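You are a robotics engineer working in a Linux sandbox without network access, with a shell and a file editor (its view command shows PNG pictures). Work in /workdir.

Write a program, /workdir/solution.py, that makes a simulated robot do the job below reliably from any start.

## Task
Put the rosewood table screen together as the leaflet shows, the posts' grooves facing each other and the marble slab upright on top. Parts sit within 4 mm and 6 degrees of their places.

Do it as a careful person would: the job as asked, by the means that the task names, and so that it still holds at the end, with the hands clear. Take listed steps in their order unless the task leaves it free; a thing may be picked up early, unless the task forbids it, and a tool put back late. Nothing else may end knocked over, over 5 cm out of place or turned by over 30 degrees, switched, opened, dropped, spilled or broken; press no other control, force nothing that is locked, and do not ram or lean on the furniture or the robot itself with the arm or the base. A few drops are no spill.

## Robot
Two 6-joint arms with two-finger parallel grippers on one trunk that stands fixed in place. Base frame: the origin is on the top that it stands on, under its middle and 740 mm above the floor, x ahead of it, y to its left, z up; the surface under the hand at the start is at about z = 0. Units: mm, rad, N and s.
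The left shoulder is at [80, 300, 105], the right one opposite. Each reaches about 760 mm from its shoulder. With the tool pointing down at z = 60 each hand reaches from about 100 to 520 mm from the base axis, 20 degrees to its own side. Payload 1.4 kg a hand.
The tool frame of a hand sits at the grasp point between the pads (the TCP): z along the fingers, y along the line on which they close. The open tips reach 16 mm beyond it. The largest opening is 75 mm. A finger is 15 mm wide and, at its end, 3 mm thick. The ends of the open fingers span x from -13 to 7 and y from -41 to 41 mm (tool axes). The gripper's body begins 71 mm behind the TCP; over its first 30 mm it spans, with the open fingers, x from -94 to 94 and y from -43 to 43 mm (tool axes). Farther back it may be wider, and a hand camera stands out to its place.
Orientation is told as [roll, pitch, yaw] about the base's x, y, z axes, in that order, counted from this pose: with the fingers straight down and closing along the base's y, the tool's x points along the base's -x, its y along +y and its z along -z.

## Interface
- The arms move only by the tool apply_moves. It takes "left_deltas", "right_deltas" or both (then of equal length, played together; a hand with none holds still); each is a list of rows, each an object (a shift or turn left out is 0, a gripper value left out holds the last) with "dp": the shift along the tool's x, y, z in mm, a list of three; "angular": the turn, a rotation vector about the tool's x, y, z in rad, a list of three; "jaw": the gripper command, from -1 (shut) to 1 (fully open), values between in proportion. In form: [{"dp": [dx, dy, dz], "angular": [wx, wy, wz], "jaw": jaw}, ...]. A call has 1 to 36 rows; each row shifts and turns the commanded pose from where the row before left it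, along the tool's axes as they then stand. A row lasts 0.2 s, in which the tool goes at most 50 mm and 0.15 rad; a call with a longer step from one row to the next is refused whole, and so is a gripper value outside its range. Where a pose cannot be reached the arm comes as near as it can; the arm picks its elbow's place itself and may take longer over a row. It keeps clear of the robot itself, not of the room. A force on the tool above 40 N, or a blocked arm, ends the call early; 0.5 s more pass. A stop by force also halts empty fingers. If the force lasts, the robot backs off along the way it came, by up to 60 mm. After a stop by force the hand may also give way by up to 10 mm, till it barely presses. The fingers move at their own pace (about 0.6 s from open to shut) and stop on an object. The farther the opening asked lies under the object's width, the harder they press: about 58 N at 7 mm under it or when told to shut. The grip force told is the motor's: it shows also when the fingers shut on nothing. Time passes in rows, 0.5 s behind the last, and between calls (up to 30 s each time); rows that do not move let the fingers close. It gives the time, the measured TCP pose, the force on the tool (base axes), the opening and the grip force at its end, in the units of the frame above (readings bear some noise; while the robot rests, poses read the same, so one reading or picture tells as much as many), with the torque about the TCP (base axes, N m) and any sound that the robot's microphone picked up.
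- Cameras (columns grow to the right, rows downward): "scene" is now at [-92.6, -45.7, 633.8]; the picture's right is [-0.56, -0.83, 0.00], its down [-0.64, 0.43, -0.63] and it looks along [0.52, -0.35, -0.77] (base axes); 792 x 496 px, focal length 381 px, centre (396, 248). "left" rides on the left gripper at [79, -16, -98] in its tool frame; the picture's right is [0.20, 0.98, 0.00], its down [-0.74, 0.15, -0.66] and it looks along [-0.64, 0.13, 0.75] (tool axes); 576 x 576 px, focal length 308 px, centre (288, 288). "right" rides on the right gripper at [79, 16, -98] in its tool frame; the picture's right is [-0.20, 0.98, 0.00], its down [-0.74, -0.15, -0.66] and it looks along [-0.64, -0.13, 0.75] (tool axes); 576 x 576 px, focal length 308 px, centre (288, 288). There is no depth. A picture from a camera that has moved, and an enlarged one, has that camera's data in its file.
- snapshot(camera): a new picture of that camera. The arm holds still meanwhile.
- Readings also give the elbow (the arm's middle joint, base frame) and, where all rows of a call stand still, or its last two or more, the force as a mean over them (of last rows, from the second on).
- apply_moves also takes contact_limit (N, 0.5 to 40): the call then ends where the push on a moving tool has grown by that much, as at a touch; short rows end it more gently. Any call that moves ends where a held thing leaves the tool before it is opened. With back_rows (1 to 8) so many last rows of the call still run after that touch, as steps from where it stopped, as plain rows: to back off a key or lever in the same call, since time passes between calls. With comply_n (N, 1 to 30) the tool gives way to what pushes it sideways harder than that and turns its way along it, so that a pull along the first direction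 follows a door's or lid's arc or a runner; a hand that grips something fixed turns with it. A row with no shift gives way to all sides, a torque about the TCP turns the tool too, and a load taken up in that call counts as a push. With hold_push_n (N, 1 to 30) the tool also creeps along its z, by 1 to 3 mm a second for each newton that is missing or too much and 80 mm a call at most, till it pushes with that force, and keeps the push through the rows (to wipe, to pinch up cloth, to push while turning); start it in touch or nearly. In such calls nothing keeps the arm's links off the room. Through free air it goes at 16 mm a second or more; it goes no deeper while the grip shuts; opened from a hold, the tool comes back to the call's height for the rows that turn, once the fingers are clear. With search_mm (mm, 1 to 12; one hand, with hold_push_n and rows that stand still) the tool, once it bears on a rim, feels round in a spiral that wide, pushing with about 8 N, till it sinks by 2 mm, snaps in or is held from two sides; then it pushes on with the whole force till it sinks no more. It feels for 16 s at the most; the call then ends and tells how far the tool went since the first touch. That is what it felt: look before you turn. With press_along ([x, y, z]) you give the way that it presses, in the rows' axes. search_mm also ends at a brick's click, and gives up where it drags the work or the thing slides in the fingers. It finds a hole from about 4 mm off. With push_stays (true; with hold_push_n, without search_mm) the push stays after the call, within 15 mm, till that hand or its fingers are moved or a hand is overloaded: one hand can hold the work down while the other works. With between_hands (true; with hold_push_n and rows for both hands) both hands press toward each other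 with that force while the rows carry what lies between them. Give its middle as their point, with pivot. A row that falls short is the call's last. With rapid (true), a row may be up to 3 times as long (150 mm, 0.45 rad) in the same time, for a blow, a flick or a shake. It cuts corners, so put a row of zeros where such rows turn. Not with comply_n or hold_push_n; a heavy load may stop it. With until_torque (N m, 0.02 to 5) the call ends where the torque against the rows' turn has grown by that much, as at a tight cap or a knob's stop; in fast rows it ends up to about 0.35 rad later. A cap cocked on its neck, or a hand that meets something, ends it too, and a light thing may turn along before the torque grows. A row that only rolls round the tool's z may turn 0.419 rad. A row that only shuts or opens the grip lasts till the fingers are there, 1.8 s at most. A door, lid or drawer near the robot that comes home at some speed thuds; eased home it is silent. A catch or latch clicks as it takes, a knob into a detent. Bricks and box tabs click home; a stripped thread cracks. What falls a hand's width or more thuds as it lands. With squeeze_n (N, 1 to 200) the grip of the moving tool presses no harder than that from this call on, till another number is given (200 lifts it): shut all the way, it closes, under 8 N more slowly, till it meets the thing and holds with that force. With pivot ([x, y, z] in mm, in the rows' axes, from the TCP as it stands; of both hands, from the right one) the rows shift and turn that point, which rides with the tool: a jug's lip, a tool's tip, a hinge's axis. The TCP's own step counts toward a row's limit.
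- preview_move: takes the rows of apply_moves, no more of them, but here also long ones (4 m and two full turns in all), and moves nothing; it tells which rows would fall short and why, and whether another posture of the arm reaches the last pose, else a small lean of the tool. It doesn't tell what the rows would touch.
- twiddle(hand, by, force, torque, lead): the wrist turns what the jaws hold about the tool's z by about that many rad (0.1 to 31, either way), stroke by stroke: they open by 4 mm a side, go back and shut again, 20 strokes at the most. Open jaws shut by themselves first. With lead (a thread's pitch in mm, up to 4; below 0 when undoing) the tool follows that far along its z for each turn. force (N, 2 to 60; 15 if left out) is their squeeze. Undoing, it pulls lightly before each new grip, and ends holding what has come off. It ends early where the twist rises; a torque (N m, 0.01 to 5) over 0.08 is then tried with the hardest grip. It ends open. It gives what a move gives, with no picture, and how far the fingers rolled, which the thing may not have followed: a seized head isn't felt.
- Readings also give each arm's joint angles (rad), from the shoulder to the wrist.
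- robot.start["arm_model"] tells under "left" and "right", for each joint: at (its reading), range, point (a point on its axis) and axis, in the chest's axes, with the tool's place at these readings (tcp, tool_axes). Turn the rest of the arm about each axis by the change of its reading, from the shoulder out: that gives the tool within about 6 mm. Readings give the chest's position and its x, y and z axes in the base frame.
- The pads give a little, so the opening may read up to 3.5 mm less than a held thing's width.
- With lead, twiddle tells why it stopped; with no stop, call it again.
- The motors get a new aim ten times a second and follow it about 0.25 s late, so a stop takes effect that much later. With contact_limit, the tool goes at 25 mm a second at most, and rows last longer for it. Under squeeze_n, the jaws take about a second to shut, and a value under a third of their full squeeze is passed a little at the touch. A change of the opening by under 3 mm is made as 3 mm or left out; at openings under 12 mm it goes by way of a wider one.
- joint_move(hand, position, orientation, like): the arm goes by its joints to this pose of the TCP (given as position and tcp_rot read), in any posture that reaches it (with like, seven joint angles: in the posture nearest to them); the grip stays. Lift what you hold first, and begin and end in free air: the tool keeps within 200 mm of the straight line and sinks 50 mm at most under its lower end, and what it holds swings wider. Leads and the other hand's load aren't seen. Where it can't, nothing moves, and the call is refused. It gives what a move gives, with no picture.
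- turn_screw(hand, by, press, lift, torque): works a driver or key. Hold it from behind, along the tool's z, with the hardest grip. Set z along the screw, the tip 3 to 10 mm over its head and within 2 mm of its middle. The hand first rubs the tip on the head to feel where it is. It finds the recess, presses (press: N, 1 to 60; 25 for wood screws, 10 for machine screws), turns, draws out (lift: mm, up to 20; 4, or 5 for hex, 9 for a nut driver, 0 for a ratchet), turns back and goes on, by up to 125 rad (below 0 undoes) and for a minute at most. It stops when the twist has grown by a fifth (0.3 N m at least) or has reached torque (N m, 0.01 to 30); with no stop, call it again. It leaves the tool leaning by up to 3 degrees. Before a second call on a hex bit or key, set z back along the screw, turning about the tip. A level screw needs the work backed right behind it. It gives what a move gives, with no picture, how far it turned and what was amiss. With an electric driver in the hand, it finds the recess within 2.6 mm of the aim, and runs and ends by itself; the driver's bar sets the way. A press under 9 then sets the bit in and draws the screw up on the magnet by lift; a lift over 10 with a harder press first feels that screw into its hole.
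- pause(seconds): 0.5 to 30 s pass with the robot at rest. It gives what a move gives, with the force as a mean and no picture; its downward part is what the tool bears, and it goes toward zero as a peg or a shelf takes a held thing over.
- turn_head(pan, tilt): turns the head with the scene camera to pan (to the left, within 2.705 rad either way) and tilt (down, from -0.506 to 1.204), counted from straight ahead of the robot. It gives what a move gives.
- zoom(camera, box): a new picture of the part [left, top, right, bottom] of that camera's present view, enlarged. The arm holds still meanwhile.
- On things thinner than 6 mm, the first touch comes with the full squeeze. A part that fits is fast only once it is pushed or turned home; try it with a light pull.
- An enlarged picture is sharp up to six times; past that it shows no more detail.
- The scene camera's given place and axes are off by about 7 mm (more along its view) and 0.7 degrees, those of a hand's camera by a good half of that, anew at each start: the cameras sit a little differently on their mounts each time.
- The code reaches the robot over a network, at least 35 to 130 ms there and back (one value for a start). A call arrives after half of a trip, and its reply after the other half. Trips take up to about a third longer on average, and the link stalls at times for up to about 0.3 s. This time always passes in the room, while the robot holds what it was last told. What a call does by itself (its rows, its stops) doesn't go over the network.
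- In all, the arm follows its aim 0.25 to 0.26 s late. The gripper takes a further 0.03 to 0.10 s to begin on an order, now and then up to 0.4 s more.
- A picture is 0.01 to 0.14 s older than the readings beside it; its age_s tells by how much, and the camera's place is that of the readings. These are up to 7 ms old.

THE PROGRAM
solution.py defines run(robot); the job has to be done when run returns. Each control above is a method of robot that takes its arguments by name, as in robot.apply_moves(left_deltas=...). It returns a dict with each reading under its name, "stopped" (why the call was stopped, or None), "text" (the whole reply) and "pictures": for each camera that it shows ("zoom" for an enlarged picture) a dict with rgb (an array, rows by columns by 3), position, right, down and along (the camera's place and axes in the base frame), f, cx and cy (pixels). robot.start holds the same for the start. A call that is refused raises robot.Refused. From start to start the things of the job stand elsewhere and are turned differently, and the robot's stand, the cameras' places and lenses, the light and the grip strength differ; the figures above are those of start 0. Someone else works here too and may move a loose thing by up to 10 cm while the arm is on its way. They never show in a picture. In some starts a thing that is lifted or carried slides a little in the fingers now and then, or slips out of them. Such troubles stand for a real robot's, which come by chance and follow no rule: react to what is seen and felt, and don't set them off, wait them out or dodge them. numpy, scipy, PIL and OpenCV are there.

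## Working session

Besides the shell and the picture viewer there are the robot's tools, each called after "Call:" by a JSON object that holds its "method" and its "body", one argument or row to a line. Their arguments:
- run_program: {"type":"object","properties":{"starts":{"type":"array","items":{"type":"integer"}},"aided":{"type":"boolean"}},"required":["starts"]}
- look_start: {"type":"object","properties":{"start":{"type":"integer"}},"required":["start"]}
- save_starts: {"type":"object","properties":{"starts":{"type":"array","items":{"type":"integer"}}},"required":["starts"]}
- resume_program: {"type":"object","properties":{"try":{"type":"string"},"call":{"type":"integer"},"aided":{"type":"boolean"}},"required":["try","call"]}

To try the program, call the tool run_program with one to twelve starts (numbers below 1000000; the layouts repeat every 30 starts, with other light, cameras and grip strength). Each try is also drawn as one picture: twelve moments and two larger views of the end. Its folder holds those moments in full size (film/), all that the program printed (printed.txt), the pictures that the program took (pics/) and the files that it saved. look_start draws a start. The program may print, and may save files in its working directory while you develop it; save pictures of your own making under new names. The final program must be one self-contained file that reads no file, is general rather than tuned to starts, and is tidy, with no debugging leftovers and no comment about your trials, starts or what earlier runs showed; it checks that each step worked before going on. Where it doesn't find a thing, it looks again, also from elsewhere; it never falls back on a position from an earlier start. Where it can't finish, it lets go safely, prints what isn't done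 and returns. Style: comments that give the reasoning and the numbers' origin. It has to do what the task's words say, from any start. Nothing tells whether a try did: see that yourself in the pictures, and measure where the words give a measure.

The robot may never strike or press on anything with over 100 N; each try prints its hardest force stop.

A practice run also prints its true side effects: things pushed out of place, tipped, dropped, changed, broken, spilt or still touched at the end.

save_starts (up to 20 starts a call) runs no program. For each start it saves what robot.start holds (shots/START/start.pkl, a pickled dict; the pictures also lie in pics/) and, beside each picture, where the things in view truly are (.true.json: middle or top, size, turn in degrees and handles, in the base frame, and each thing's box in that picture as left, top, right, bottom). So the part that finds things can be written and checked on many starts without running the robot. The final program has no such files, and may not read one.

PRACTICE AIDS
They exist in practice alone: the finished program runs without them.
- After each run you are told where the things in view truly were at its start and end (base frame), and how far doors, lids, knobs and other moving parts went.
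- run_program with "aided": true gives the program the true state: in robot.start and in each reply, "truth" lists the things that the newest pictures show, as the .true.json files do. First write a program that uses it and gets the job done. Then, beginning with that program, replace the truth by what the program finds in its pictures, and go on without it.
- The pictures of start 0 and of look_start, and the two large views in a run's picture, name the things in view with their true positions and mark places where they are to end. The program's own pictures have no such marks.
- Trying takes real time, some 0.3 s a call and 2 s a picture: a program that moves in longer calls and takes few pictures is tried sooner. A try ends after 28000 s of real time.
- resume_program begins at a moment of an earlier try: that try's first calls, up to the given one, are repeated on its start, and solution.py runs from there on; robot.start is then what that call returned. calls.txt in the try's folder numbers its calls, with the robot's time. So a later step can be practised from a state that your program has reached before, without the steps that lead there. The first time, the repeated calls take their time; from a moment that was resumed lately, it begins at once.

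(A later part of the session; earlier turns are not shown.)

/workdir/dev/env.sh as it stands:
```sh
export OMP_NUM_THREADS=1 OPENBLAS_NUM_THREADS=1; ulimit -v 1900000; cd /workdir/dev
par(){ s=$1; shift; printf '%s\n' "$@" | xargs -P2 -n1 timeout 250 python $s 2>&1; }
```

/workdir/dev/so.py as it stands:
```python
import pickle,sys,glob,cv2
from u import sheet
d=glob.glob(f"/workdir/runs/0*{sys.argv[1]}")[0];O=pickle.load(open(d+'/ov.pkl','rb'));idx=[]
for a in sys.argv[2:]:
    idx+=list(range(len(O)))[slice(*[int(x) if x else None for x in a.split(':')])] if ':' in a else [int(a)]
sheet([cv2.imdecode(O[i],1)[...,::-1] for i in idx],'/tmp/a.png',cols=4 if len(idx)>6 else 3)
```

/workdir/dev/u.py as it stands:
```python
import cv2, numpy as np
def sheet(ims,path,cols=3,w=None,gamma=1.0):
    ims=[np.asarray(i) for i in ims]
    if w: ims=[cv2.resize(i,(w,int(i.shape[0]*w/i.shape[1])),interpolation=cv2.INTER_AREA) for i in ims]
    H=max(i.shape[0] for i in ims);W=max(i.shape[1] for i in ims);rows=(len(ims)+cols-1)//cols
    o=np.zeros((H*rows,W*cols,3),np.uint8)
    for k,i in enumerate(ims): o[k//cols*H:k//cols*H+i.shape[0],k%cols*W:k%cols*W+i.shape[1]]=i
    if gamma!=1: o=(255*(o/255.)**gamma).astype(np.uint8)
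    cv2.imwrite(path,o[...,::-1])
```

View /workdir/runs/022_start6/film.png

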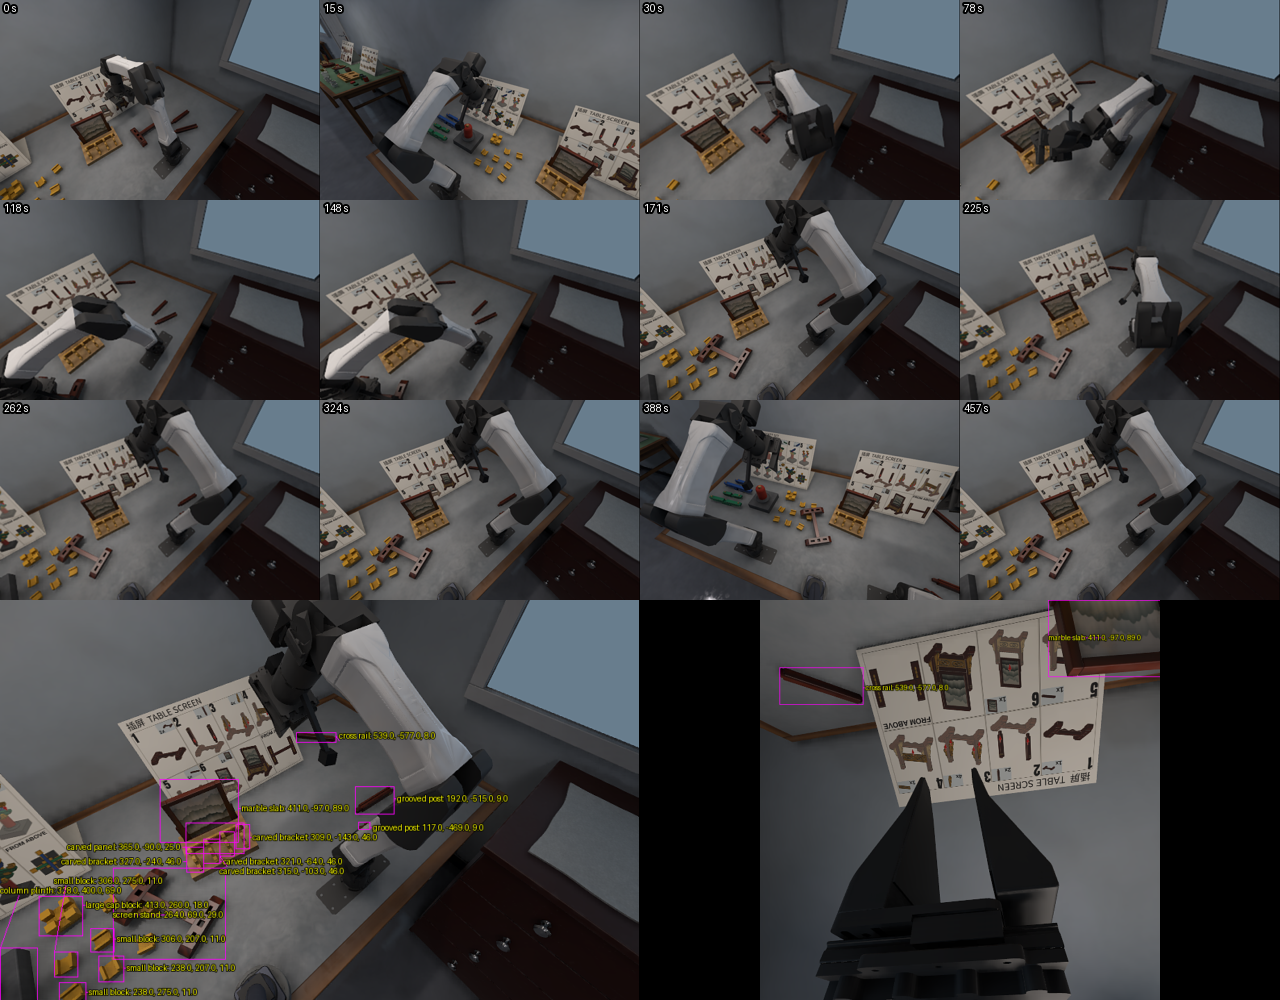

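```bash
cd /workdir; cat src/g_plan.py
```

```text
# ---------------------------------------------------------------------------------------------
# Where an arm has room
# ---------------------------------------------------------------------------------------------

TIGHT = 2.5            # least clearance of a hand that creeps, guided by a close look
ROOMY = 18.0           # clearance on the way: a moving arm trails its aim and cuts corners
SLACK_NOW, SLACK_LATER = 0.07, 0.13    # rad to spare in the joints, now and for later steps
WALL = 3000.0


def prisms_of(bodies):
    """Outline from above and height of each solid."""
    solids = [apply(pose, solid) for body, pose in bodies for solid in body.solids]
    return [(cv2.convexHull(solid[:, :2].astype(np.float32))[:, 0], solid[:, 2].max()) for solid in solids]


def bodies_of(scene, without=()):
    return [(shape_of(name), pose) for name, pose in scene.items() if name not in without]


def open_skin(side, grasp):
    return hand_skin(side, grasp.opening)


def laden_skin(side, grasp, name):
    return np.vstack([hand_skin(side, grasp.width), apply(inverse(grasp.pose), shape_of(name).skin)])


class Space:
    """Obstacles as a relief with 1 mm cells.  Nothing here overhangs, so up is always free.

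    `terraces` are nested outlines with the height that is to be kept inside them; outside the
    first there is wall.  `arm` is the linkage that is to move among the obstacles.
    """

    def __init__(self, prisms, terraces=(), arm=None):
        self.prisms, self.terraces, self.arm = sorted(prisms, key=lambda prism: prism[1]), terraces, arm
        outlines = np.vstack([outline for outline, _ in terraces or prisms])
        self.origin = outlines.min(0) - 45
        self.size = (outlines.max(0) + 45 - self.origin).astype(int)
        self.reliefs = {}

    def relief(self, margin):
        """Heights in tenths of a millimetre, grown by the margin."""
        if margin not in self.reliefs:
            heights = np.full(self.size[::-1], 10 * (WALL if self.terraces else -WALL), np.int16)
            for outline, top in self.terraces:
                cv2.fillConvexPoly(heights, (outline - self.origin).astype(np.int32), 10 * (top + margin))
            for outline, top in self.prisms:
                outline = np.round((outline - self.origin) * 8).astype(np.int32)
                cv2.fillConvexPoly(heights, outline, 10 * float(top + margin), shift=3)
                cv2.polylines(heights, [outline], True, 10 * float(top + margin), int(2 * margin), shift=3)
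            self.reliefs[margin] = heights
        return self.reliefs[margin]

    def clear(self, points, margin, table=True):
        """Whether all points (along the last axis but one) keep the margin, also from the table."""
        x = np.clip(points[..., 0] + (0.5 - self.origin[0]), 0, self.size[0] - 1).astype(int)
        y = np.clip(points[..., 1] + (0.5 - self.origin[1]), 0, self.size[1] - 1).astype(int)
        heights = self.relief(margin)[y, x] / 10
        return (points[..., 2] > (np.maximum(heights, margin) if table else heights)).all(-1)

    def tightness(self, side, grasp, hand):
        """Cost of how near the hand, shut or open, comes to anything."""
        skin = apply(hand, np.vstack([hand_skin(side, grasp.width), open_skin(side, grasp)]))
        cost = np.inf
        for margin, then in ((TIGHT, 3.0), (4.0, 1.0), (6.5, 0.0)):
            if skin[:, 2].min() < TIGHT or not self.clear(skin, margin, table=False):
                break
            cost = then
        return cost

    def fits(self, q, skin, margin, table=True):
        """Whether the arm, with these points on its tool, is in reach and clear, for each row of q."""
        good = slack(q) > 0.03
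        links = self.arm.links(q[good])
        arm = np.concatenate([apply(links[link], LINKS[link].skin[::3]) for link in (2, 3)], 1)
        good[good] = self.clear(apply(links[-1], skin), margin, table) & self.clear(arm, max(margin, ROOMY))
        return good

    def strain(self, hands, rise, least):
        """Cost of reaching each of these tool poses and of rising from it; infinite if impossible."""
        spare = np.minimum(*(slack(self.arm.joints(shift(z=z) @ hands)) for z in (0, rise)))
        far = np.linalg.norm(hands[..., :2, 3] - self.arm.base[:2, 3], axis=-1)
        # Far out the arm is softer and less exact.  Keeping to one arm saves getting to know the other.
        cost = 20 * np.maximum(0.28 - spare, 0) + np.maximum(far - 420, 0) / 80 + 0.5 * (self.arm.side == 'left')
        return np.where(spare > least, cost, np.inf)

    def reach(self, grasp, poses, rise, least, margin):
        """Cost of holding a part at each of many poses; the check of the clearance is coarse."""
        hands = poses @ grasp.pose
        cost = self.strain(hands, rise, least)
        good = np.isfinite(cost)
        skin = open_skin(self.arm.side, grasp)[::17]
        good[good] = self.fits(self.arm.joints(hands[good]), skin, margin, table=False)
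        return np.where(good, cost + grasp.cost, np.inf)

    def way_out(self, hand, skin):
        """Shifts to the corners of a way from a tight spot into free air, or None."""
        way = self.straight_way(hand, skin)
        if way is not None:
            return way[None]
        if self.fits(self.arm.joints(shift(z=[4]) @ hand), skin, TIGHT - 0.5)[0]:
            for rise in (40 * UP, 64 * UP):
                way = self.straight_way(shift(*rise) @ hand, skin)
                if way is not None:
                    return np.array([rise, rise + way])
        return None

    def straight_way(self, hand, skin):
        """The shift along a short straight way into free air, or None."""
        # The fingers close along a level line, and slide off a part at right angles to it.
        level = apply(turn(Z, np.array([0, 4, 1, 3, 5, 7, 2, 6]) * np.pi / 4), np.cross(hand[None, :3, 1], UP))[:, 0]
        ways = [UP] + [unit(way + rise * UP) for rise in (1.5, 0.5, 0) for way in level]
        found = []
        for way in ways:
            steps = np.arange(1, 45)[:, None] * 4.0 * way
            q = self.arm.joints(shift(*steps.T) @ hand)
            for k in range(1, min([len(steps)] + [end for end, _ in found]), 2):
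                if slack(q[k]) < 0.05 or not self.fits(q[k - 1:k + 1], skin, TIGHT - 0.5).all():
                    break
                if self.fits(q[k:k + 1], skin, ROOMY + 2)[0]:
                    found.append((k - 8, steps[k]))    # a later way has to be 30 mm shorter to win
                    break
        return found[-1][1] if found else None

    def route(self, start, goal, skin, margin):
        """Joint angles of the corners of a free way, or None."""
        ends = [start, goal]
        raised = [self.arm.joints(shift(z=z) @ self.arm.tool(q)) for q in ends for z in (40, 90, 150)]
        reared = [q + share * (np.r_[q[0], PARKED[1:4], q[4:]] - q) for q in ends for share in (0.35, 0.7, 1)]
        nodes = ends + [q for q in raised + reared + [np.r_[q[0], PARKED[1:]] for q in ends] if slack(q) > 0.05]

        @functools.cache
        def free(i, j):
            way = self.arm.between(nodes[i], nodes[j], 12)
            return all(self.fits(way[k::4], skin, margin).all() for k in (2, 0, 1, 3))

        def length(path):
            return sum(np.linalg.norm((nodes[a] - nodes[b]) * [1, 1, 1, 0.6, 0.5, 0.3]) + 0.1
                       for a, b in zip(path, path[1:]))

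        paths = [(0, *via, 1) for count in range(3) for via in itertools.permutations(range(2, len(nodes)), count)]
        for path in sorted(paths, key=length):
            if all(free(a, b) for a, b in zip(path, path[1:])):
                return [nodes[k] for k in path[1:]]
        return None


def grown(points, margin):
    """Outline from above of the points, with a margin round it."""
    ring = margin * np.array([[np.cos(a), np.sin(a)] for a in np.arange(16) * np.pi / 8])
    return cv2.convexHull((points[:, None, :2] + ring).reshape(-1, 2).astype(np.float32))[:, 0]


def inside(outline, points):
    normals = (np.roll(outline, -1, 0) - outline)[:, ::-1] * [-1, 1]
    return (points[..., :2] @ normals.T >= (outline * normals).sum(1)).all(-1)


class Room:
    """What is not part of the job: the robot's fixed parts, the resting arm, other kits and walls."""

    def __init__(self, belief, parked, first_reach):
        self.belief, self.parked, self.first_reach = belief, parked, first_reach
        self.known = np.zeros((0, 3))
        self.limits = self.top = self.terraces = None

    def widen(self, scene):
        """Table and room are convex, so all is safe that lies between things known to be safe."""
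        for name, pose in scene.items():
            corners = box((-210, 210), [0], [0]) if kind_of(name) == 'leaflet' else shape_of(name).corners
            self.known = np.vstack([self.known, apply(pose, corners)])
        # The robot stands on the table, too.  The things lie well inside the table's rim.
        feet = np.clip(self.known, [30, -300, 0], [30, 300, 0])
        points = np.vstack([self.known, feet])
        self.top = grown(points, 45)
        self.limits = grown(np.vstack([grown(points, 170), grown(self.first_reach, 30)]), 0)
        # Beyond this kit's place stands another: small blocks nearby, a column farther off.
        self.terraces = [(self.limits, 150.0), (grown(points, 170), 40.0), (self.top, -WALL)]

    def spots(self, step):
        """A grid of poses on the table, within good reach of an arm."""
        places = np.mgrid[100:560:step, -640:640:step].reshape(2, -1).T
        away = np.min([np.linalg.norm(places - arm.base[:2, 3], axis=1) for arm in NOMINAL.values()], 0)
        places = places[inside(self.top, places) & (away < 440)]
        return (shift(*places.T)[:, None] @ turn(Z, np.arange(0, 360, 15) * DEG)).reshape(-1, 4, 4)

    def space(self, side, bodies):
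        """The space for this arm, or for a thing on the table (side None)."""
        resting = [piece for other in SIDES if side not in (None, other)
                   for piece in self.belief.linkage(other).bodies(self.parked[other], WIDEST)]
        return Space(prisms_of(bodies + resting + self.belief.fixed_bodies()), self.terraces,
                     side and self.belief.linkage(side))


# ---------------------------------------------------------------------------------------------
# Planning.  Costs are on one scale, on which an extra pick and place is ten.
# ---------------------------------------------------------------------------------------------

HOVER = 8.0            # height over the mouth of a seat at which a part is lined up
LIFT_OUT = SLOT_DEPTH + HOVER
EXTRA_MOVE = 10.0
# Degrees by which the hand may lean sideways, as the pads will square the part up: away from the
# slab, which stands right beside the panel, or toward a part at the limit of its reach.
LEANS = {'panel': (0, 5, -5, 7, -7, 9, -9), 'post': (0, 8, -8, 15, -15), 'rail': (0, 8, -8, 15, -15)}
OUT_OF_REACH = 35.0    # a seat for which the stand will have to be dragged, with its parts in it

# One pick and place.  `hand` is the tool's pose at the pick and `goal` the part's at the end, both
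# in the base frame; the part is let go `drop` above the goal, which lies in `seat`, if in any.
# `ways` lead into free air: from the pick, from the lifted part, from the entry and from the goal.
Move = namedtuple('Move', 'name side grasp hand goal seat drop ways', defaults=[None])
NO_MOVE = (np.inf, None)


def entry_of(name, pose, seated):
    """Where a part waits before it goes down to this pose; a bracket also keeps off its post."""
    kind = kind_of(name)
    if not seated:
        return shift(z=LIFT_OUT) @ pose
    return shift(z=TRAVEL[kind] + HOVER) @ pose @ shift(x=-4.0 * (kind == 'bracket'))


def frame_of(seats):
    """The stand with parts in these seats, in its own frame."""
    return Space(prisms_of(bodies_of({'stand': np.eye(4), **{seat: SEATS[seat] for seat in seats}})))


def free_ways(*ends):
    """The ways into free air from these (space, pose of the hand, skin); None if one is blocked."""
    ways = []
    for space, hand, skin in ends:
        ways.append(space.way_out(hand, skin))
        if ways[-1] is None:
            return None
    return ways


def cheapest(options):
    """Tuples that begin with a cost: the finite ones, cheapest first."""
    return sorted((option for option in options if np.isfinite(option[0])), key=lambda option: option[0])


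class Planner:
    """Finds the next move for one state of the work.

    `scene` has the poses of all things; `standing` tells which part stands in which seat, and
    `filled` which of these seats are done (a post may stand in its mortise but face wrongly).
    A way to hold a thing is a `key`, (side, number of the grasp); `failed` lists the
    (name, side, grasp) that have led to trouble.
    """

    def __init__(self, room, scene, standing, filled, failed):
        self.room, self.scene, self.standing, self.filled, self.failed = room, scene, standing, filled, failed
        self.assembly = frozenset(['stand', *standing.values()])
        self.low = frozenset(name for name in scene if kind_of(name) in ('post', 'rail')) - self.assembly
        self.spaces, self.known_picks, self.known_ways = {}, {}, {}
        self.to_fill = sorted((seat for seat in SEATS if seat not in filled), key=lambda seat: seat not in standing)
        # The leaflet's order is kept, but the seats of one kind may be filled in any order.
        self.next_seats = [seat for seat in self.to_fill if kind_of(seat) == kind_of(self.to_fill[0])]
        if self.to_fill[0] in standing:
            del self.next_seats[1:]

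    def moved(self, name, goal):
        """The planner for the same state with one thing elsewhere."""
        change, family = goal @ inverse(self.scene[name]), self.assembly if name == 'stand' else [name]
        scene = {other: change @ pose if other in family else pose for other, pose in self.scene.items()}
        return Planner(self.room, scene, self.standing, self.filled, self.failed)

    def space(self, side, without=frozenset()):
        if (side, without) not in self.spaces:
            self.spaces[side, without] = self.room.space(side, bodies_of(self.scene, without))
        return self.spaces[side, without]

    def parts_for(self, seat):
        if seat in self.standing:
            return [self.standing[seat]]
        return [name for name in self.scene if kind_of(name) == kind_of(seat) and name not in self.assembly]

    def gone_by(self, seat):
        """The things that will have left their present places by this seat's turn."""
        return frozenset(name for name in self.scene if kind_of(name) in ORDER[:ORDER.index(kind_of(seat))])

    def picks(self, name, gone=frozenset()):
        """{key: (cost, tool pose)} for taking a thing from where it is."""
        if (name, gone) in self.known_picks:
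            return self.known_picks[name, gone]
        found = self.known_picks[name, gone] = {}
        leans = np.array(LEANS.get(kind_of(name), [0]) if name not in self.assembly else [0])
< truncated lines 290-298 >
...(costs, hands)):
                if cost < found.get(key, NO_MOVE)[0]:
                    cost += space.tightness(side, grasp, hand)
                    if cost < found.get(key, NO_MOVE)[0]:
                        found[key] = cost, hand
        return found

    def rest_of(self, name):
        """How a thing can be set down on the table for a new grip; None if it cannot."""
        kind, pose = kind_of(name), self.scene[name]
        if kind not in RESTS or name in self.standing.values():
            return None
        # A post stays on the side it lies on: the fingers cannot get under it to roll it.
        return shift(*-(pose @ [*shape_of(name).centre, 1])[:2]) @ pose if kind == 'post' else RESTS[kind][0]

    def table_keys(self, name):
        """The ways to hold a thing that keep the hand off the table when it rests there."""
        rest = self.rest_of(name)
        return [(side, number) for side in SIDES for number, grasp in enumerate(GRASPS[kind_of(name)])
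                if rest is not None and apply(rest @ grasp.pose, open_skin(side, grasp))[:, 2].min() > TIGHT]

    def beginnings(self, name, gone):
        """{key: rough cost} of getting a thing into the hand, at once or with a new grip."""
        costs = {key: cost for key, (cost, _) in self.picks(name, gone).items()}
        return {**{key: EXTRA_MOVE + 2 + min(costs.values(), default=np.inf) for key in self.table_keys(name)}, **costs}

    def holds(self, seat, pose, present, stands, keys, least):
        """{key: (cost for each pose of the stand, drop)} for holding a part at a pose on the stand."""
        kind, frame, found = kind_of(seat), frame_of(present), {}
        for side, number in keys:
            grasp, space = GRASPS[kind][number], self.space(side, self.assembly | self.gone_by(seat) | self.low)
            # Between the posts the hand cannot always follow a panel or rail right down.
            for drop in range(0, 37 if kind in ('panel', 'rail') else 1, 4):
                end = shift(z=drop) @ pose
                tight = frame.tightness(side, grasp, end @ grasp.pose)
                if np.isfinite(tight):
                    cost = space.reach(grasp, stands @ end, TRAVEL[kind] + HOVER + 14 - drop, least, 100 * least)
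                    found[side, number] = cost + tight + drop / 6, drop
                    break
        return found

    def endings(self, seat, present, stands, keys, least):
        """Options (cost for each pose of the stand, key, pose on the stand, drop) for a seat."""
        kind = kind_of(seat)
        poses = [(SEATS[seat] @ symmetry, 0.0) for symmetry in SYMMETRIES[kind]]
        if kind == 'post' and seat not in self.standing:
            # A hand that has raised a post is on its groove's side, where the other post may be.
            # The tenon is square, so the post can be set in facing away and turned afterwards.
            tops = [(side, n) for side in SIDES for n, grasp in enumerate(GRASPS[kind]) if grasp.pose[2, 3] > 105]
            right = self.holds(seat, SEATS[seat], present, stands, tops, least)
            for wrong in SEATS[seat] @ turn(Z, np.array([90, -90, 180]) * DEG):
                twists = [cost + right[key][0] for key, (cost, _) in
                          self.holds(seat, wrong, present, stands, right, least).items()]
                if twists:
                    poses.append((wrong, EXTRA_MOVE + np.min(twists, 0)))
        return [(cost + extra, key, pose, drop) for pose, extra in poses
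                for key, (cost, drop) in self.holds(seat, pose, present, stands, keys, least).items()]

    def ways_out(self, name, key):
        """The ways into free air from a pick, for the open hand and the laden one; None if blocked."""
        if (name, key) not in self.known_ways:
            side, grasp, hand = key[0], GRASPS[kind_of(name)][key[1]], self.picks(name)[key][1]
            lifted = entry_of(name, hand @ inverse(grasp.pose), name in self.standing.values()) @ grasp.pose
            self.known_ways[name, key] = free_ways(
                (self.space(side), hand, open_skin(side, grasp)),
                (self.space(side, frozenset([name])), lifted, laden_skin(side, grasp, name)))
        return self.known_ways[name, key]

    def takeable(self, name, options, count):
        """The first few options (cost, key, ...) whose picks have a way out."""
        return itertools.islice((option for option in options if self.ways_out(name, option[1])), count)

    def first_passable(self, name, options, seat, helps=bool):
        """(cost, move) for the cheapest of the options (cost, key, goal, drop) that has free ways."""
        for cost, key, goal, drop in self.takeable(name, cheapest(options), 10):
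            side, grasp, hand = key[0], GRASPS[kind_of(name)][key[1]], self.picks(name)[key][1]
            during, laden = self.space(side, frozenset([name])), laden_skin(side, grasp, name)
            after = self.room.space(side, bodies_of({**self.scene, name: goal}))
            entry = entry_of(name, goal, bool(seat)) @ grasp.pose
            ways_in = free_ways((during, entry, laden),
                                (after, shift(z=drop) @ goal @ grasp.pose, open_skin(side, grasp)))
            if ways_in:
                move = Move(name, side, grasp, hand, goal, seat, drop, self.ways_out(name, key) + ways_in)
                lifted = entry_of(name, hand @ inverse(grasp.pose), name in self.standing.values()) @ grasp.pose
                start, end = (during.arm.joints(shift(*way[-1]) @ at) for way, at in zip(move.ways[1:3], (lifted, entry)))
                if during.route(start, end, laden[::5], 12.0) and helps(move):
                    return cost, move
        return NO_MOVE

    def is_free(self, name, poses, margin, without=frozenset()):
        """Whether the table is free for a thing at each of these poses."""
        skin = apply(poses, shape_of(name).skin[::5])
        return (self.space(None, without | {name}).clear(skin, margin, table=False)
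                & inside(self.room.top, skin[:, ::5]).all(1))

    def at_table(self, name, key, poses):
        space = self.space(key[0], frozenset([name]))
        return space.reach(GRASPS[kind_of(name)][key[1]], poses, LIFT_OUT + 12, SLACK_LATER, 14.0)

    def lay(self, name, poses, then, helps=bool):
        """(cost, move) that sets a thing down at one of the poses; `then` is what follows on each."""
        poses, then, options = poses[np.isfinite(then)], then[np.isfinite(then)], []
        keys = set(self.table_keys(name))
        picks = cheapest((cost, key) for key, (cost, _) in self.picks(name).items() if key in keys)
        for cost, key in self.takeable(name, picks, 12):
            costs = cost + self.at_table(name, key, poses) + then
            options += [(costs[k], key, poses[k], 0) for k in np.argsort(costs)[:8:4]]
        return self.first_passable(name, options, None, helps)

    def relay(self, name, worth, future, helps=bool):
        """(cost, move) that sets a thing down where it can be taken with a better grip.

        `worth` tells for each key what the rest costs; `future` is the planner for that time.
        """
        wanted = cheapest((worth.get(key, np.inf), key) for key in self.table_keys(name))[:12]
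        if not wanted:
            return NO_MOVE
        poses = self.room.spots(30) @ self.rest_of(name)
        poses = poses[self.is_free(name, poses, 25.0) & future.is_free(name, poses, 25.0)]
        then = np.min([cost + future.at_table(name, key, poses) for cost, key in wanted], 0)
        far = np.linalg.norm(poses[:, :3, 3] - self.scene[name][:3, 3], axis=1)
        return self.lay(name, poses, EXTRA_MOVE + then + far / 150, helps)

    def options_for(self, seat, present):
        """Options (cost, key, goal, drop) for a seat with the stand where it is, and the best for each key."""
        stand, names = self.scene['stand'], self.parts_for(seat)
        keys = {key for name in names for key in [*self.picks(name), *self.table_keys(name)]}
        options = cheapest((cost[0], key, stand @ pose, drop) for cost, key, pose, drop in
                           self.endings(seat, present, stand[None], sorted(keys), SLACK_NOW))
        return options, {key: cost for cost, key, _, _ in reversed(options)}

    def set_in(self, name, seat, options):
        """(cost, move) that takes a part straight to a seat by one of these options."""
        picks = self.picks(name)
        return self.first_passable(name, [(picks[key][0] + cost, key, *more)
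                                          for cost, key, *more in options if key in picks], seat)

    def part_move(self):
        """The best move that brings a next part toward its seat with the stand where it is, or None."""
        tasks, seats = [], self.next_seats
        if not self.standing:
            # The bare stand is the same after half a turn; the order of its two seats matters.
            seats = [seats[self.outlook(self.scene['stand'] @ BOTH_WAYS, SLACK_NOW + 0.02).argmin()]]
        for seat in seats:
            options, worth = self.options_for(seat, [other for other in self.standing if other != seat])
            tasks += [(options[0][0], name, seat, options, worth) for name in self.parts_for(seat) if options]
        best = NO_MOVE
        for least, name, seat, options, _ in cheapest(tasks):
            if least < best[0]:
                best = min(best, self.set_in(name, seat, options), key=lambda found: found[0])
        for least, name, seat, options, worth in cheapest(tasks):
            if least + 1.5 * EXTRA_MOVE < best[0]:
                cost, move = self.relay(name, worth, self,
                                        lambda move: self.moved(name, move.goal).set_in(name, seat, options)[1])
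                if cost + 0.5 * EXTRA_MOVE < best[0]:
                    return move
        return best[1]

    def outlook(self, stands, least):
        """Cost of the rest of the job for each pose of the stand."""
        total, can_go_on, present = 0, False, list(self.filled)
        for seat in self.to_fill:
            starts = [self.beginnings(name, self.gone_by(seat)) for name in self.parts_for(seat)]
            options = self.endings(seat, present, stands, sorted({key for start in starts for key in start}), least)
            # Any of the loose parts may be the one that is left for this seat.
            cost = np.mean([np.min([np.full(len(stands), OUT_OF_REACH)] + [start[key] + cost for cost, key, _, _ in options
                                                                          if key in start], 0) for start in starts], 0)
            total, present = total + cost, present + [seat]
            can_go_on |= (cost < OUT_OF_REACH) & (seat in self.next_seats[:4 if self.standing else 1])
        return np.where(can_go_on, total, np.inf)

    def better_places(self, go_on_here):
        """Poses for the stand that are worth the move, their costs, and the things that lie there."""
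        here, stands = self.scene['stand'], self.room.spots(20)
        stands = stands[self.is_free('stand', stands, 14.0, self.assembly | self.low)]
        skin = apply(stands, SHAPES['stand'].skin[::5])
        blocks = {name: ~Space(prisms_of([(shape_of(name), self.scene[name])])).clear(skin, 14.0, table=False)
                  for name in self.low}
        offsets = inverse(here) @ stands
        effort = np.linalg.norm(offsets[:, :2, 3], axis=1) / 100 + np.abs(np.arctan2(offsets[:, 1, 0], offsets[:, 0, 0]))
        costs = self.outlook(stands, SLACK_LATER) + EXTRA_MOVE * (1 + sum(blocks.values()))
        costs += effort * (4.0 if self.standing else 0.2)
        worthwhile = costs < (self.outlook(here @ BOTH_WAYS, SLACK_NOW + 0.02).min() if go_on_here else np.inf)
        order = np.argsort(costs)[:worthwhile.sum()]
        return stands[order], costs[order], [[name for name in blocks if blocks[name][k]] for k in order]

    def lift_stand(self, goal):
        """The first move that carries the bare stand to the goal, or None."""
        goals = goal @ BOTH_WAYS
        worth = {key: self.at_table('stand', key, goals).min() for key in self.table_keys('stand')}
        return self.lay('stand', goals, np.zeros(2))[1] or self.relay(
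            'stand', worth, self, lambda move: self.moved('stand', move.goal).lay('stand', goals, np.zeros(2))[1])[1]

    def drag_stand(self, goal):
        """The first of at most three moves that drag the stand with its parts to the goal, or None."""
        start, frame = self.scene['stand'], Space(prisms_of(bodies_of({seat: SEATS[seat] for seat in self.standing})))
        way = np.concatenate([start[None], straight(start, goal, 10, 0.05)])
        if not self.is_free('stand', way[2:], 4.0, self.assembly).all():
            return None
        legs = [(self.space(side, self.assembly).reach(grasp, way, 20.0, SLACK_NOW + 0.03, 8.0)
                 + frame.tightness(side, grasp, grasp.pose), side, grasp) for side in SIDES for grasp in DRAG_GRASPS]
        at, first = 0, None
        for _ in range(3):
            ends = [at + np.isinf(np.append(costs[at:], np.inf)).argmax() - 1 for costs, _, _ in legs]
            best = max(range(len(legs)), key=lambda k: (ends[k], -legs[k][0][at:ends[k] + 1].max(initial=0)))
            if ends[best] <= at:
                return None
            at, (_, side, grasp) = ends[best], legs[best]
            first = first or Move('stand', side, grasp, start @ grasp.pose, way[at], None, 0)
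            if at == len(way) - 1:
                ways = free_ways(*((state.space(first.side), state.scene['stand'] @ first.grasp.pose, open_skin(*first[1:3]))
                                   for state in (self, self.moved('stand', first.goal))))
                return ways and first._replace(ways=[ways[0], None, None, ways[1]])
        return None

    def next_move(self, may_move_stand):
        """The best move now, or None.  Once it bears a part the stand is moved only if it has to be."""
        move = self.part_move()
        if move and (self.standing or not may_move_stand):
            return move
        tried = []
        for goal, _, in_the_way in zip(*self.better_places(bool(move))):
            if len(tried) > 25:
                break
            if any(far < 25 and angle < 0.2 for far, angle in (gap(goal, other) for other in tried)):
                continue
            tried.append(goal)
            future = self.moved('stand', goal)
            if in_the_way:
                seat = next(seat for seat in self.to_fill if kind_of(seat) == kind_of(in_the_way[0]))
                first = self.relay(in_the_way[0], future.options_for(seat, list(self.filled))[1], future)[1]
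            else:
                first = self.drag_stand(goal) if self.standing else self.lift_stand(goal)
            if first and (in_the_way or future.part_move()):
                return first
        return move
```

```bash
cd /workdir/dev; . ./env.sh; grep -E "  at " ../runs/022_start6/log.txt | head -14 | cut -c1-120;  ./lg 22_start12 135 182 | cut -c1-200
```

```text
[34]   at holder [352.1 -82.6  10.4] rel [355.7 -83.1  -0.   -0.1   0.   -8.5]
[34]   at bracket1 [ 299.5 -135.3   45.2] rel [-48.  -60.   20.8   0.    0.    0. ]
[34]   at bracket2 [305.5 -95.8  45.2] rel [-48.  -20.   20.8   0.    0.    0. ]
[34]   at bracket3 [311.4 -56.2  45.1] rel [-48.   20.   20.8   0.    0.    0. ]
[34]   at bracket4 [317.4 -16.7  45.1] rel [-48.   60.   20.8   0.    0.    0. ]
[34]   at panel [355.7 -83.1  25.2] rel [ 0.  0.  6.  0.  0. 90.]
[34]   at slab [401.6 -89.9  88.4] rel [46.4  0.   6.   0.   0.  90. ]
[34]   at leaflet1 [ 577.1 -258.9  132.5] rel [ 480.6 -257.7   -0.     0.     0.   -90.7]
[34]   at leaflet2 [598.6 391.5 132.5] rel [502.1 392.    0.    0.    0.1 -90.2]
[34]   at stand [ 248.  -320.1   13.9] rel [ 248.  -320.1    0.1   -0.1    0.    85.9]
[34]   at rail [ 529.  -569.3    8. ] rel [ 529.  -569.3   -0.    -0.     0.    38.3]
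[34]   at post1 [ 182.8 -505.7    8.9] rel [ 187.  -452.4    9.    66.   -71.4   65.9]
[34]   at post2 [ 107.7 -460.4    9. ] rel [ 131.9 -412.7    9.    49.1  -80.    49.1]
[53]   at holder [355.3 -82.9  10.3] rel [358.8 -83.4  -0.1  -0.    0.   -8.7]
[135] line to [203.2 -426.9 99.2] miss [0.2 -0.4 0.2] F [-0.4 -0.4 0. ] w 19.2
[135] settled [0.7 -0.6 0.3] rot [-0.1 -0.2 0.5] F [-0.4 -0.4 0. ]
[136] fit 53 c136 s stand None 0.45/0.45 sh0.06 f 1437 [-0.1 0.9 -0. 0. -0. 0.2]
[137] fit 54 c137 r post2 True 0.47/0.47 sh0.55 f 308 [-0.1 0. -0. 0. -0. -0.1]
[137] fit 55 c137 r stand True 0.74/0.74 sh0.15 f 308 [0.1 0. -0.4 -0. -0.1 0.1]
[138] line to [203.3 -426.7 99.1] miss [-0.4 -0.2 0. ] F [1.1 0.1 0. ] w 19.2
[138] settled [-0.6 -0.3 0. ] rot [0.1 -0.1 -0.2] F [1.1 0.1 0. ]
[139] line to [203.3 -426.7 85.6] miss [-0.4 0.4 -1.9] F [-0.7 -1.1 -0.6] w 19.2
[140] line to [203.3 -426.7 78.1] miss [-0.3 0.4 -1.3] F [-0.3 -0.4 1. ] w 19.2
[141] line to [203.3 -426.7 70.6] miss [-0.3 0.8 -2.2] F [0.1 0.4 2.5] w 19.2
[142] line to [203.6 -427.6 72.8] miss [0.5 -0.2 -0.2] F [-0.3 0.3 -0.8] w 19.2
[143] jaw 36 -> 36.2
[144] line to [203.6 -438.6 89.5] miss [0.6 -0.5 0.9] F [1.3 2.3 -2.1] w 36.2
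[145] line to [203.7 -494.1 172.7] miss [1.4 -0.2 1.3] F [0.2 1.5 -1.5] w 36.2
[146] fit 56 c146 r stand None 0.47/0.68 sh0.09 f 308 [0.9 2. -0.1 -0. 0.1 0.3]
[146] fit 57 c146 r post2 True 0.61/0.65 sh0.36 f 308 [-0.7 0.3 -0.5 -0.3 -0.5 -0. ]
[146] ## c146 290s plan(0s) post2:r -> post1 tilt 48 drop 0
[147] jaw 34 -> 33.3
[152] fit 58 c152 r stand True 0.57/0.57 sh0.71 f 510 [-0.6 1.8 1.7 0.5 0.2 0.7]
[152] fit 59 c152 r post2 True 0.55/0.74 sh0.77 f 510 [-0. -0.2 0.5 1.1 0.3 0.4]
[153] line to [176.5 -442. 88.7] miss [-0.5 -0.2 -1. ] F [-0.2 -0.9 0.2] w 33.3
[154] fit 60 c154 r stand True 0.59/0.59 sh0.69 f 398 [-0.7 -0.2 -0.1 0.2 0.1 0.3]
[154] fit 61 c154 r post2 True 0.56/0.80 sh0.64 f 398 [0. -0.3 0. 1.2 -0.1 0.5]
[155] line to [183. -442. 80.5] miss [-0.2 -0.1 -0.3] F [-1. -0.7 0.9] w 33.3
[155] settled [-0.2 -0.1 -0.3] rot [0.1 0.1 -0.1] F [-1. -0.7 0.9]
[156] line to [189.7 -441.9 70.5] miss [-0.4 -0.1 0.2] F [-1.1 0.3 1.8] w 33.3
[157] jaw 0.0 -> 17.0
[158] line to [190.5 -441.7 99.1] miss [-0.2 -0.5 1.9] F [0.2 0.6 -2.4] w 17.0
[159] fit 62 c159 s stand risenFalse 0.33/0.38 sh0.43 f 1583 [-0.4 0. 0.2 -0. 0. -0.3]
[160] line to [190.5 -441.7 115.1] miss [-0.3 -0.4 1.3] F [0.1 -0.9 -1.6] w 17.0
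[161] fit 63 c161 r post2 True 0.37/0.68 sh0.38 f 399 [-0.7 -3.9 -14.8 0.4 -0.3 -2.3]
[165] fit 64 c165 r post2 True 0.63/0.78 sh0.38 f 360 [-0.1 -0.4 -0.3 -0.1 -0.3 -1.5]
[165] fit 65 c165 r stand True 0.69/0.71 sh0.25 f 360 [-0.9 -0.2 -0.1 -0. 0.2 -0.5]
[166] line to [203.3 -422.6 117.1] miss [-0.4 -0. -0.3] F [1.2 0.7 0.2] w 17.0
[167] fit 66 c167 r post2 True 0.80/0.84 sh0.38 f 365 [-0. 0.2 0.1 -0. -0.1 -0.5]
[167] fit 67 c167 r stand True 0.72/0.72 sh0.29 f 365 [-0.1 0.2 0.1 0.1 0. -0. ]
[168] line to [203.2 -422.6 111.1] miss [0.2 0.1 -0.7] F [1.5 0.6 0.6] w 17.0
[168] settled [-0. 0.1 -0.7] rot [0.4 0. 0.3] F [1.5 0.6 0.6]
[169] fit 68 c169 s stand True 0.53/0.53 sh0.18 f 1432 [-0.6 -0. -0.1 0. 0. -0.2]
[170] fit 69 c170 r post2 True 0.81/0.84 sh0.38 f 371 [-0. 0. -0. 0. -0. -0.2]
[170] fit 70 c170 r stand True 0.73/0.73 sh0.31 f 371 [0.7 0.4 0.2 0.1 0. -0. ]
[171] line to [203.3 -422.7 111. ] miss [-0.5 -0.3 -0.1] F [1. 0.4 -0.2] w 17.0
[171] settled [-0.6 -0.5 -0. ] rot [-0. -0.2 -0.2] F [1. 0.4 -0.2]
[172] line to [203.3 -422.7 97.5] miss [-0.8 0.1 -3.5] F [0.1 1.5 4.3] w 17.0
[173] line to [203.3 -422.7 101. ] miss [-0.6 -0.3 0.3] F [0.9 1.8 3.9] w 17.0
[173] ## rub 1.6 [-1.1 0.2 -3.5] -> [-0.8 -0.4 -3.2]
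[174] line to [203.3 -422.7 100.7] miss [-0.2 -1.2 0. ] F [-1.6 0.8 3.6] w 17.0
[174] ## rub 2.2 [-0.8 -0.4 -3.2] -> [-0.8 -1.7 -3.1]
[175] line to [203.3 -422.7 100.6] miss [-0.4 -2.1 -0. ] F [-1.3 1.3 4.1] w 17.0
[175] ## rub 3.0 [-0.8 -1.7 -3.1] -> [-1.1 -2.6 -3. ]
[176] line to [203.3 -422.7 90. ] miss [-1.5 1.1 -10.3] F [-0.3 3.5 11.4] w 17.0
[177] line to [203.3 -422.7 100.5] miss [-0.7 -0.2 0.5] F [-1.1 0.6 3. ] w 17.0
[177] ## rub 3.0 [-2.2 1.9 -10.5] -> [-1. -0.4 -10. ]
[178] line to [203.3 -422.7 100. ] miss [1.1 -2.3 1.5] F [-2.9 1.8 4.1] w 17.0
[178] ## rub 4.0 [-1. -0.4 -10. ] -> [1. -3.1 -8.3]
[179] line to [203.3 -422.7 98.3] miss [0.9 -1.8 0. ] F [-2.2 2.7 5. ] w 17.0
[179] ## rub 5.0 [1. -3.1 -8.3] -> [0.7 -2.5 -8.1]
[179] ## c179 The post2 does not go home.
[180] line to [202.4 -421. 114.2] miss [1.2 -0.4 1.6] F [-0.7 0. -1.6] w 17.0
[181] fit 71 c181 s stand risenFalse 0.20/0.57 sh0.20 f 1573 [-1.2 -3. -1.1 0.7 0.3 -1.8]
[182] line to [202.4 -421. 130.2] miss [1.2 -0.7 1.5] F [-2.6 -0.1 -3.4] w 17.0
```

```bash
cd /workdir/dev; . ./env.sh; ./lg 22_start12 183 232 "line to" | cut -c1-200; python so.py 22_start12 59 61 63 64 66 69 70 71
```

```text
[183] fit 72 c183 r post2 True 0.79/0.83 sh0.38 f 446 [-0. 0.4 -0. 0.1 0. -0.2]
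[186] fit 73 c186 r post2 True 0.77/0.82 sh0.38 f 362 [-0. 0.1 0. 0. -0. -0.1]
[186] fit 74 c186 r stand True 0.51/0.76 sh0.24 f 362 [0.8 -3.1 -0. 0. 0. -2. ]
[188] fit 75 c188 r post2 True 0.79/0.83 sh0.38 f 375 [-0. 0.1 0.1 -0. 0. -0.1]
[188] fit 76 c188 r stand True 0.69/0.71 sh0.29 f 375 [-1.1 -1.1 0.1 0. 0.1 0.2]
[190] settled [0.8 0.1 0.2] rot [0.2 0.2 0.5] F [1.4 1.1 0.5]
[191] fit 77 c191 s stand True 0.54/0.54 sh0.16 f 1416 [-0.2 -0.1 -0.1 0. 0. -0.1]
[192] fit 78 c192 r post2 True 0.82/0.84 sh0.38 f 375 [-0. 0. -0. 0. 0. -0.1]
[192] fit 79 c192 r stand True 0.72/0.72 sh0.31 f 375 [0.3 0.7 0.2 0.1 0. -0.1]
[195] settled [0.6 0.4 0.1] rot [-0.3 0.1 -0.1] F [1.1 0.7 0.2]
[197] ## rub 1.6 [0.3 0.2 -3.6] -> [0.6 -1.6 -3.3]
[198] ## rub 2.2 [0.6 -1.6 -3.3] -> [0.3 -2.3 -3.2]
[199] ## rub 3.0 [0.3 -2.3 -3.2] -> [0.1 -4.2 -3. ]
[200] ## rub 3.0 [0.1 -4.2 -3. ] -> [-1.1 -3.8 -3.1]
[201] ## rub 4.0 [-1.1 -3.8 -3.1] -> [-1.5 -5.5 -2.9]
[203] ## rub 5.0 [-2.6 1.7 -10.4] -> [-1.3 -4.3 -10.6]
[203] ## c203 The post2 does not go home.
[205] fit 80 c205 s stand risenFalse 0.52/0.54 sh0.15 f 1549 [-0.3 -0.2 -0. 0. 0. 0.1]
[207] fit 81 c207 r post2 True 0.82/0.83 sh0.38 f 448 [-0. 0.2 -0. 0.1 0. -0.1]
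[211] fit 82 c211 r post2 True 0.80/0.83 sh0.38 f 378 [-0. -0.1 -0.1 0. 0. -0.1]
[211] fit 83 c211 r stand True 0.75/0.76 sh0.48 f 378 [-0.6 -0.3 0.5 0.2 0.1 0.3]
[213] fit 84 c213 r post2 True 0.80/0.83 sh0.38 f 381 [-0. -0.1 -0.1 0. 0. -0.1]
[213] fit 85 c213 r stand True 0.73/0.73 sh0.53 f 381 [-0.2 -0.8 0.2 0. 0. 0.2]
[215] settled [-0.5 0.1 -0.4] rot [-0.1 0.1 -0.2] F [-0.6 -0.5 1.1]
[216] fit 86 c216 s stand True 0.31/0.32 sh0.48 f 1426 [-0.2 0.5 -0. -0. 0. -0.1]
[217] fit 87 c217 r post2 True 0.81/0.84 sh0.38 f 381 [0. -0.1 -0.1 -0. -0. -0.1]
[217] fit 88 c217 r stand True 0.69/0.70 sh0.47 f 381 [0.2 0.4 -0. 0.1 0. 0. ]
[218] settled [0.4 0.7 0.1] rot [0. 0. 0.] F [-0.5 -0.8 1.4]
[221] ## rub 1.6 [-3. 1.3 -8.3] -> [-2.4 1. -8.3]
[222] ## rub 2.2 [-2.4 1. -8.3] -> [-2. 0.4 -8.3]
[223] ## rub 3.0 [-2. 0.4 -8.3] -> [-0.6 -0.5 -5.9]
[224] ## rub 3.0 [-0.6 -0.5 -5.9] -> [3.2 -3.3 0.6]
[227] jaw 34 -> 34.2
[230] fit 89 c230 r stand True 0.47/0.58 sh0.70 f 538 [5. -6.7 0.4 0. 0. 2.3]
[230] fit 90 c230 r post2 True 0.76/0.76 sh0.88 f 538 [-0.3 -0.1 0.3 0.2 0.4 -1.2]
[230] ## c230 Trouble: the post2 had to be put back.
```

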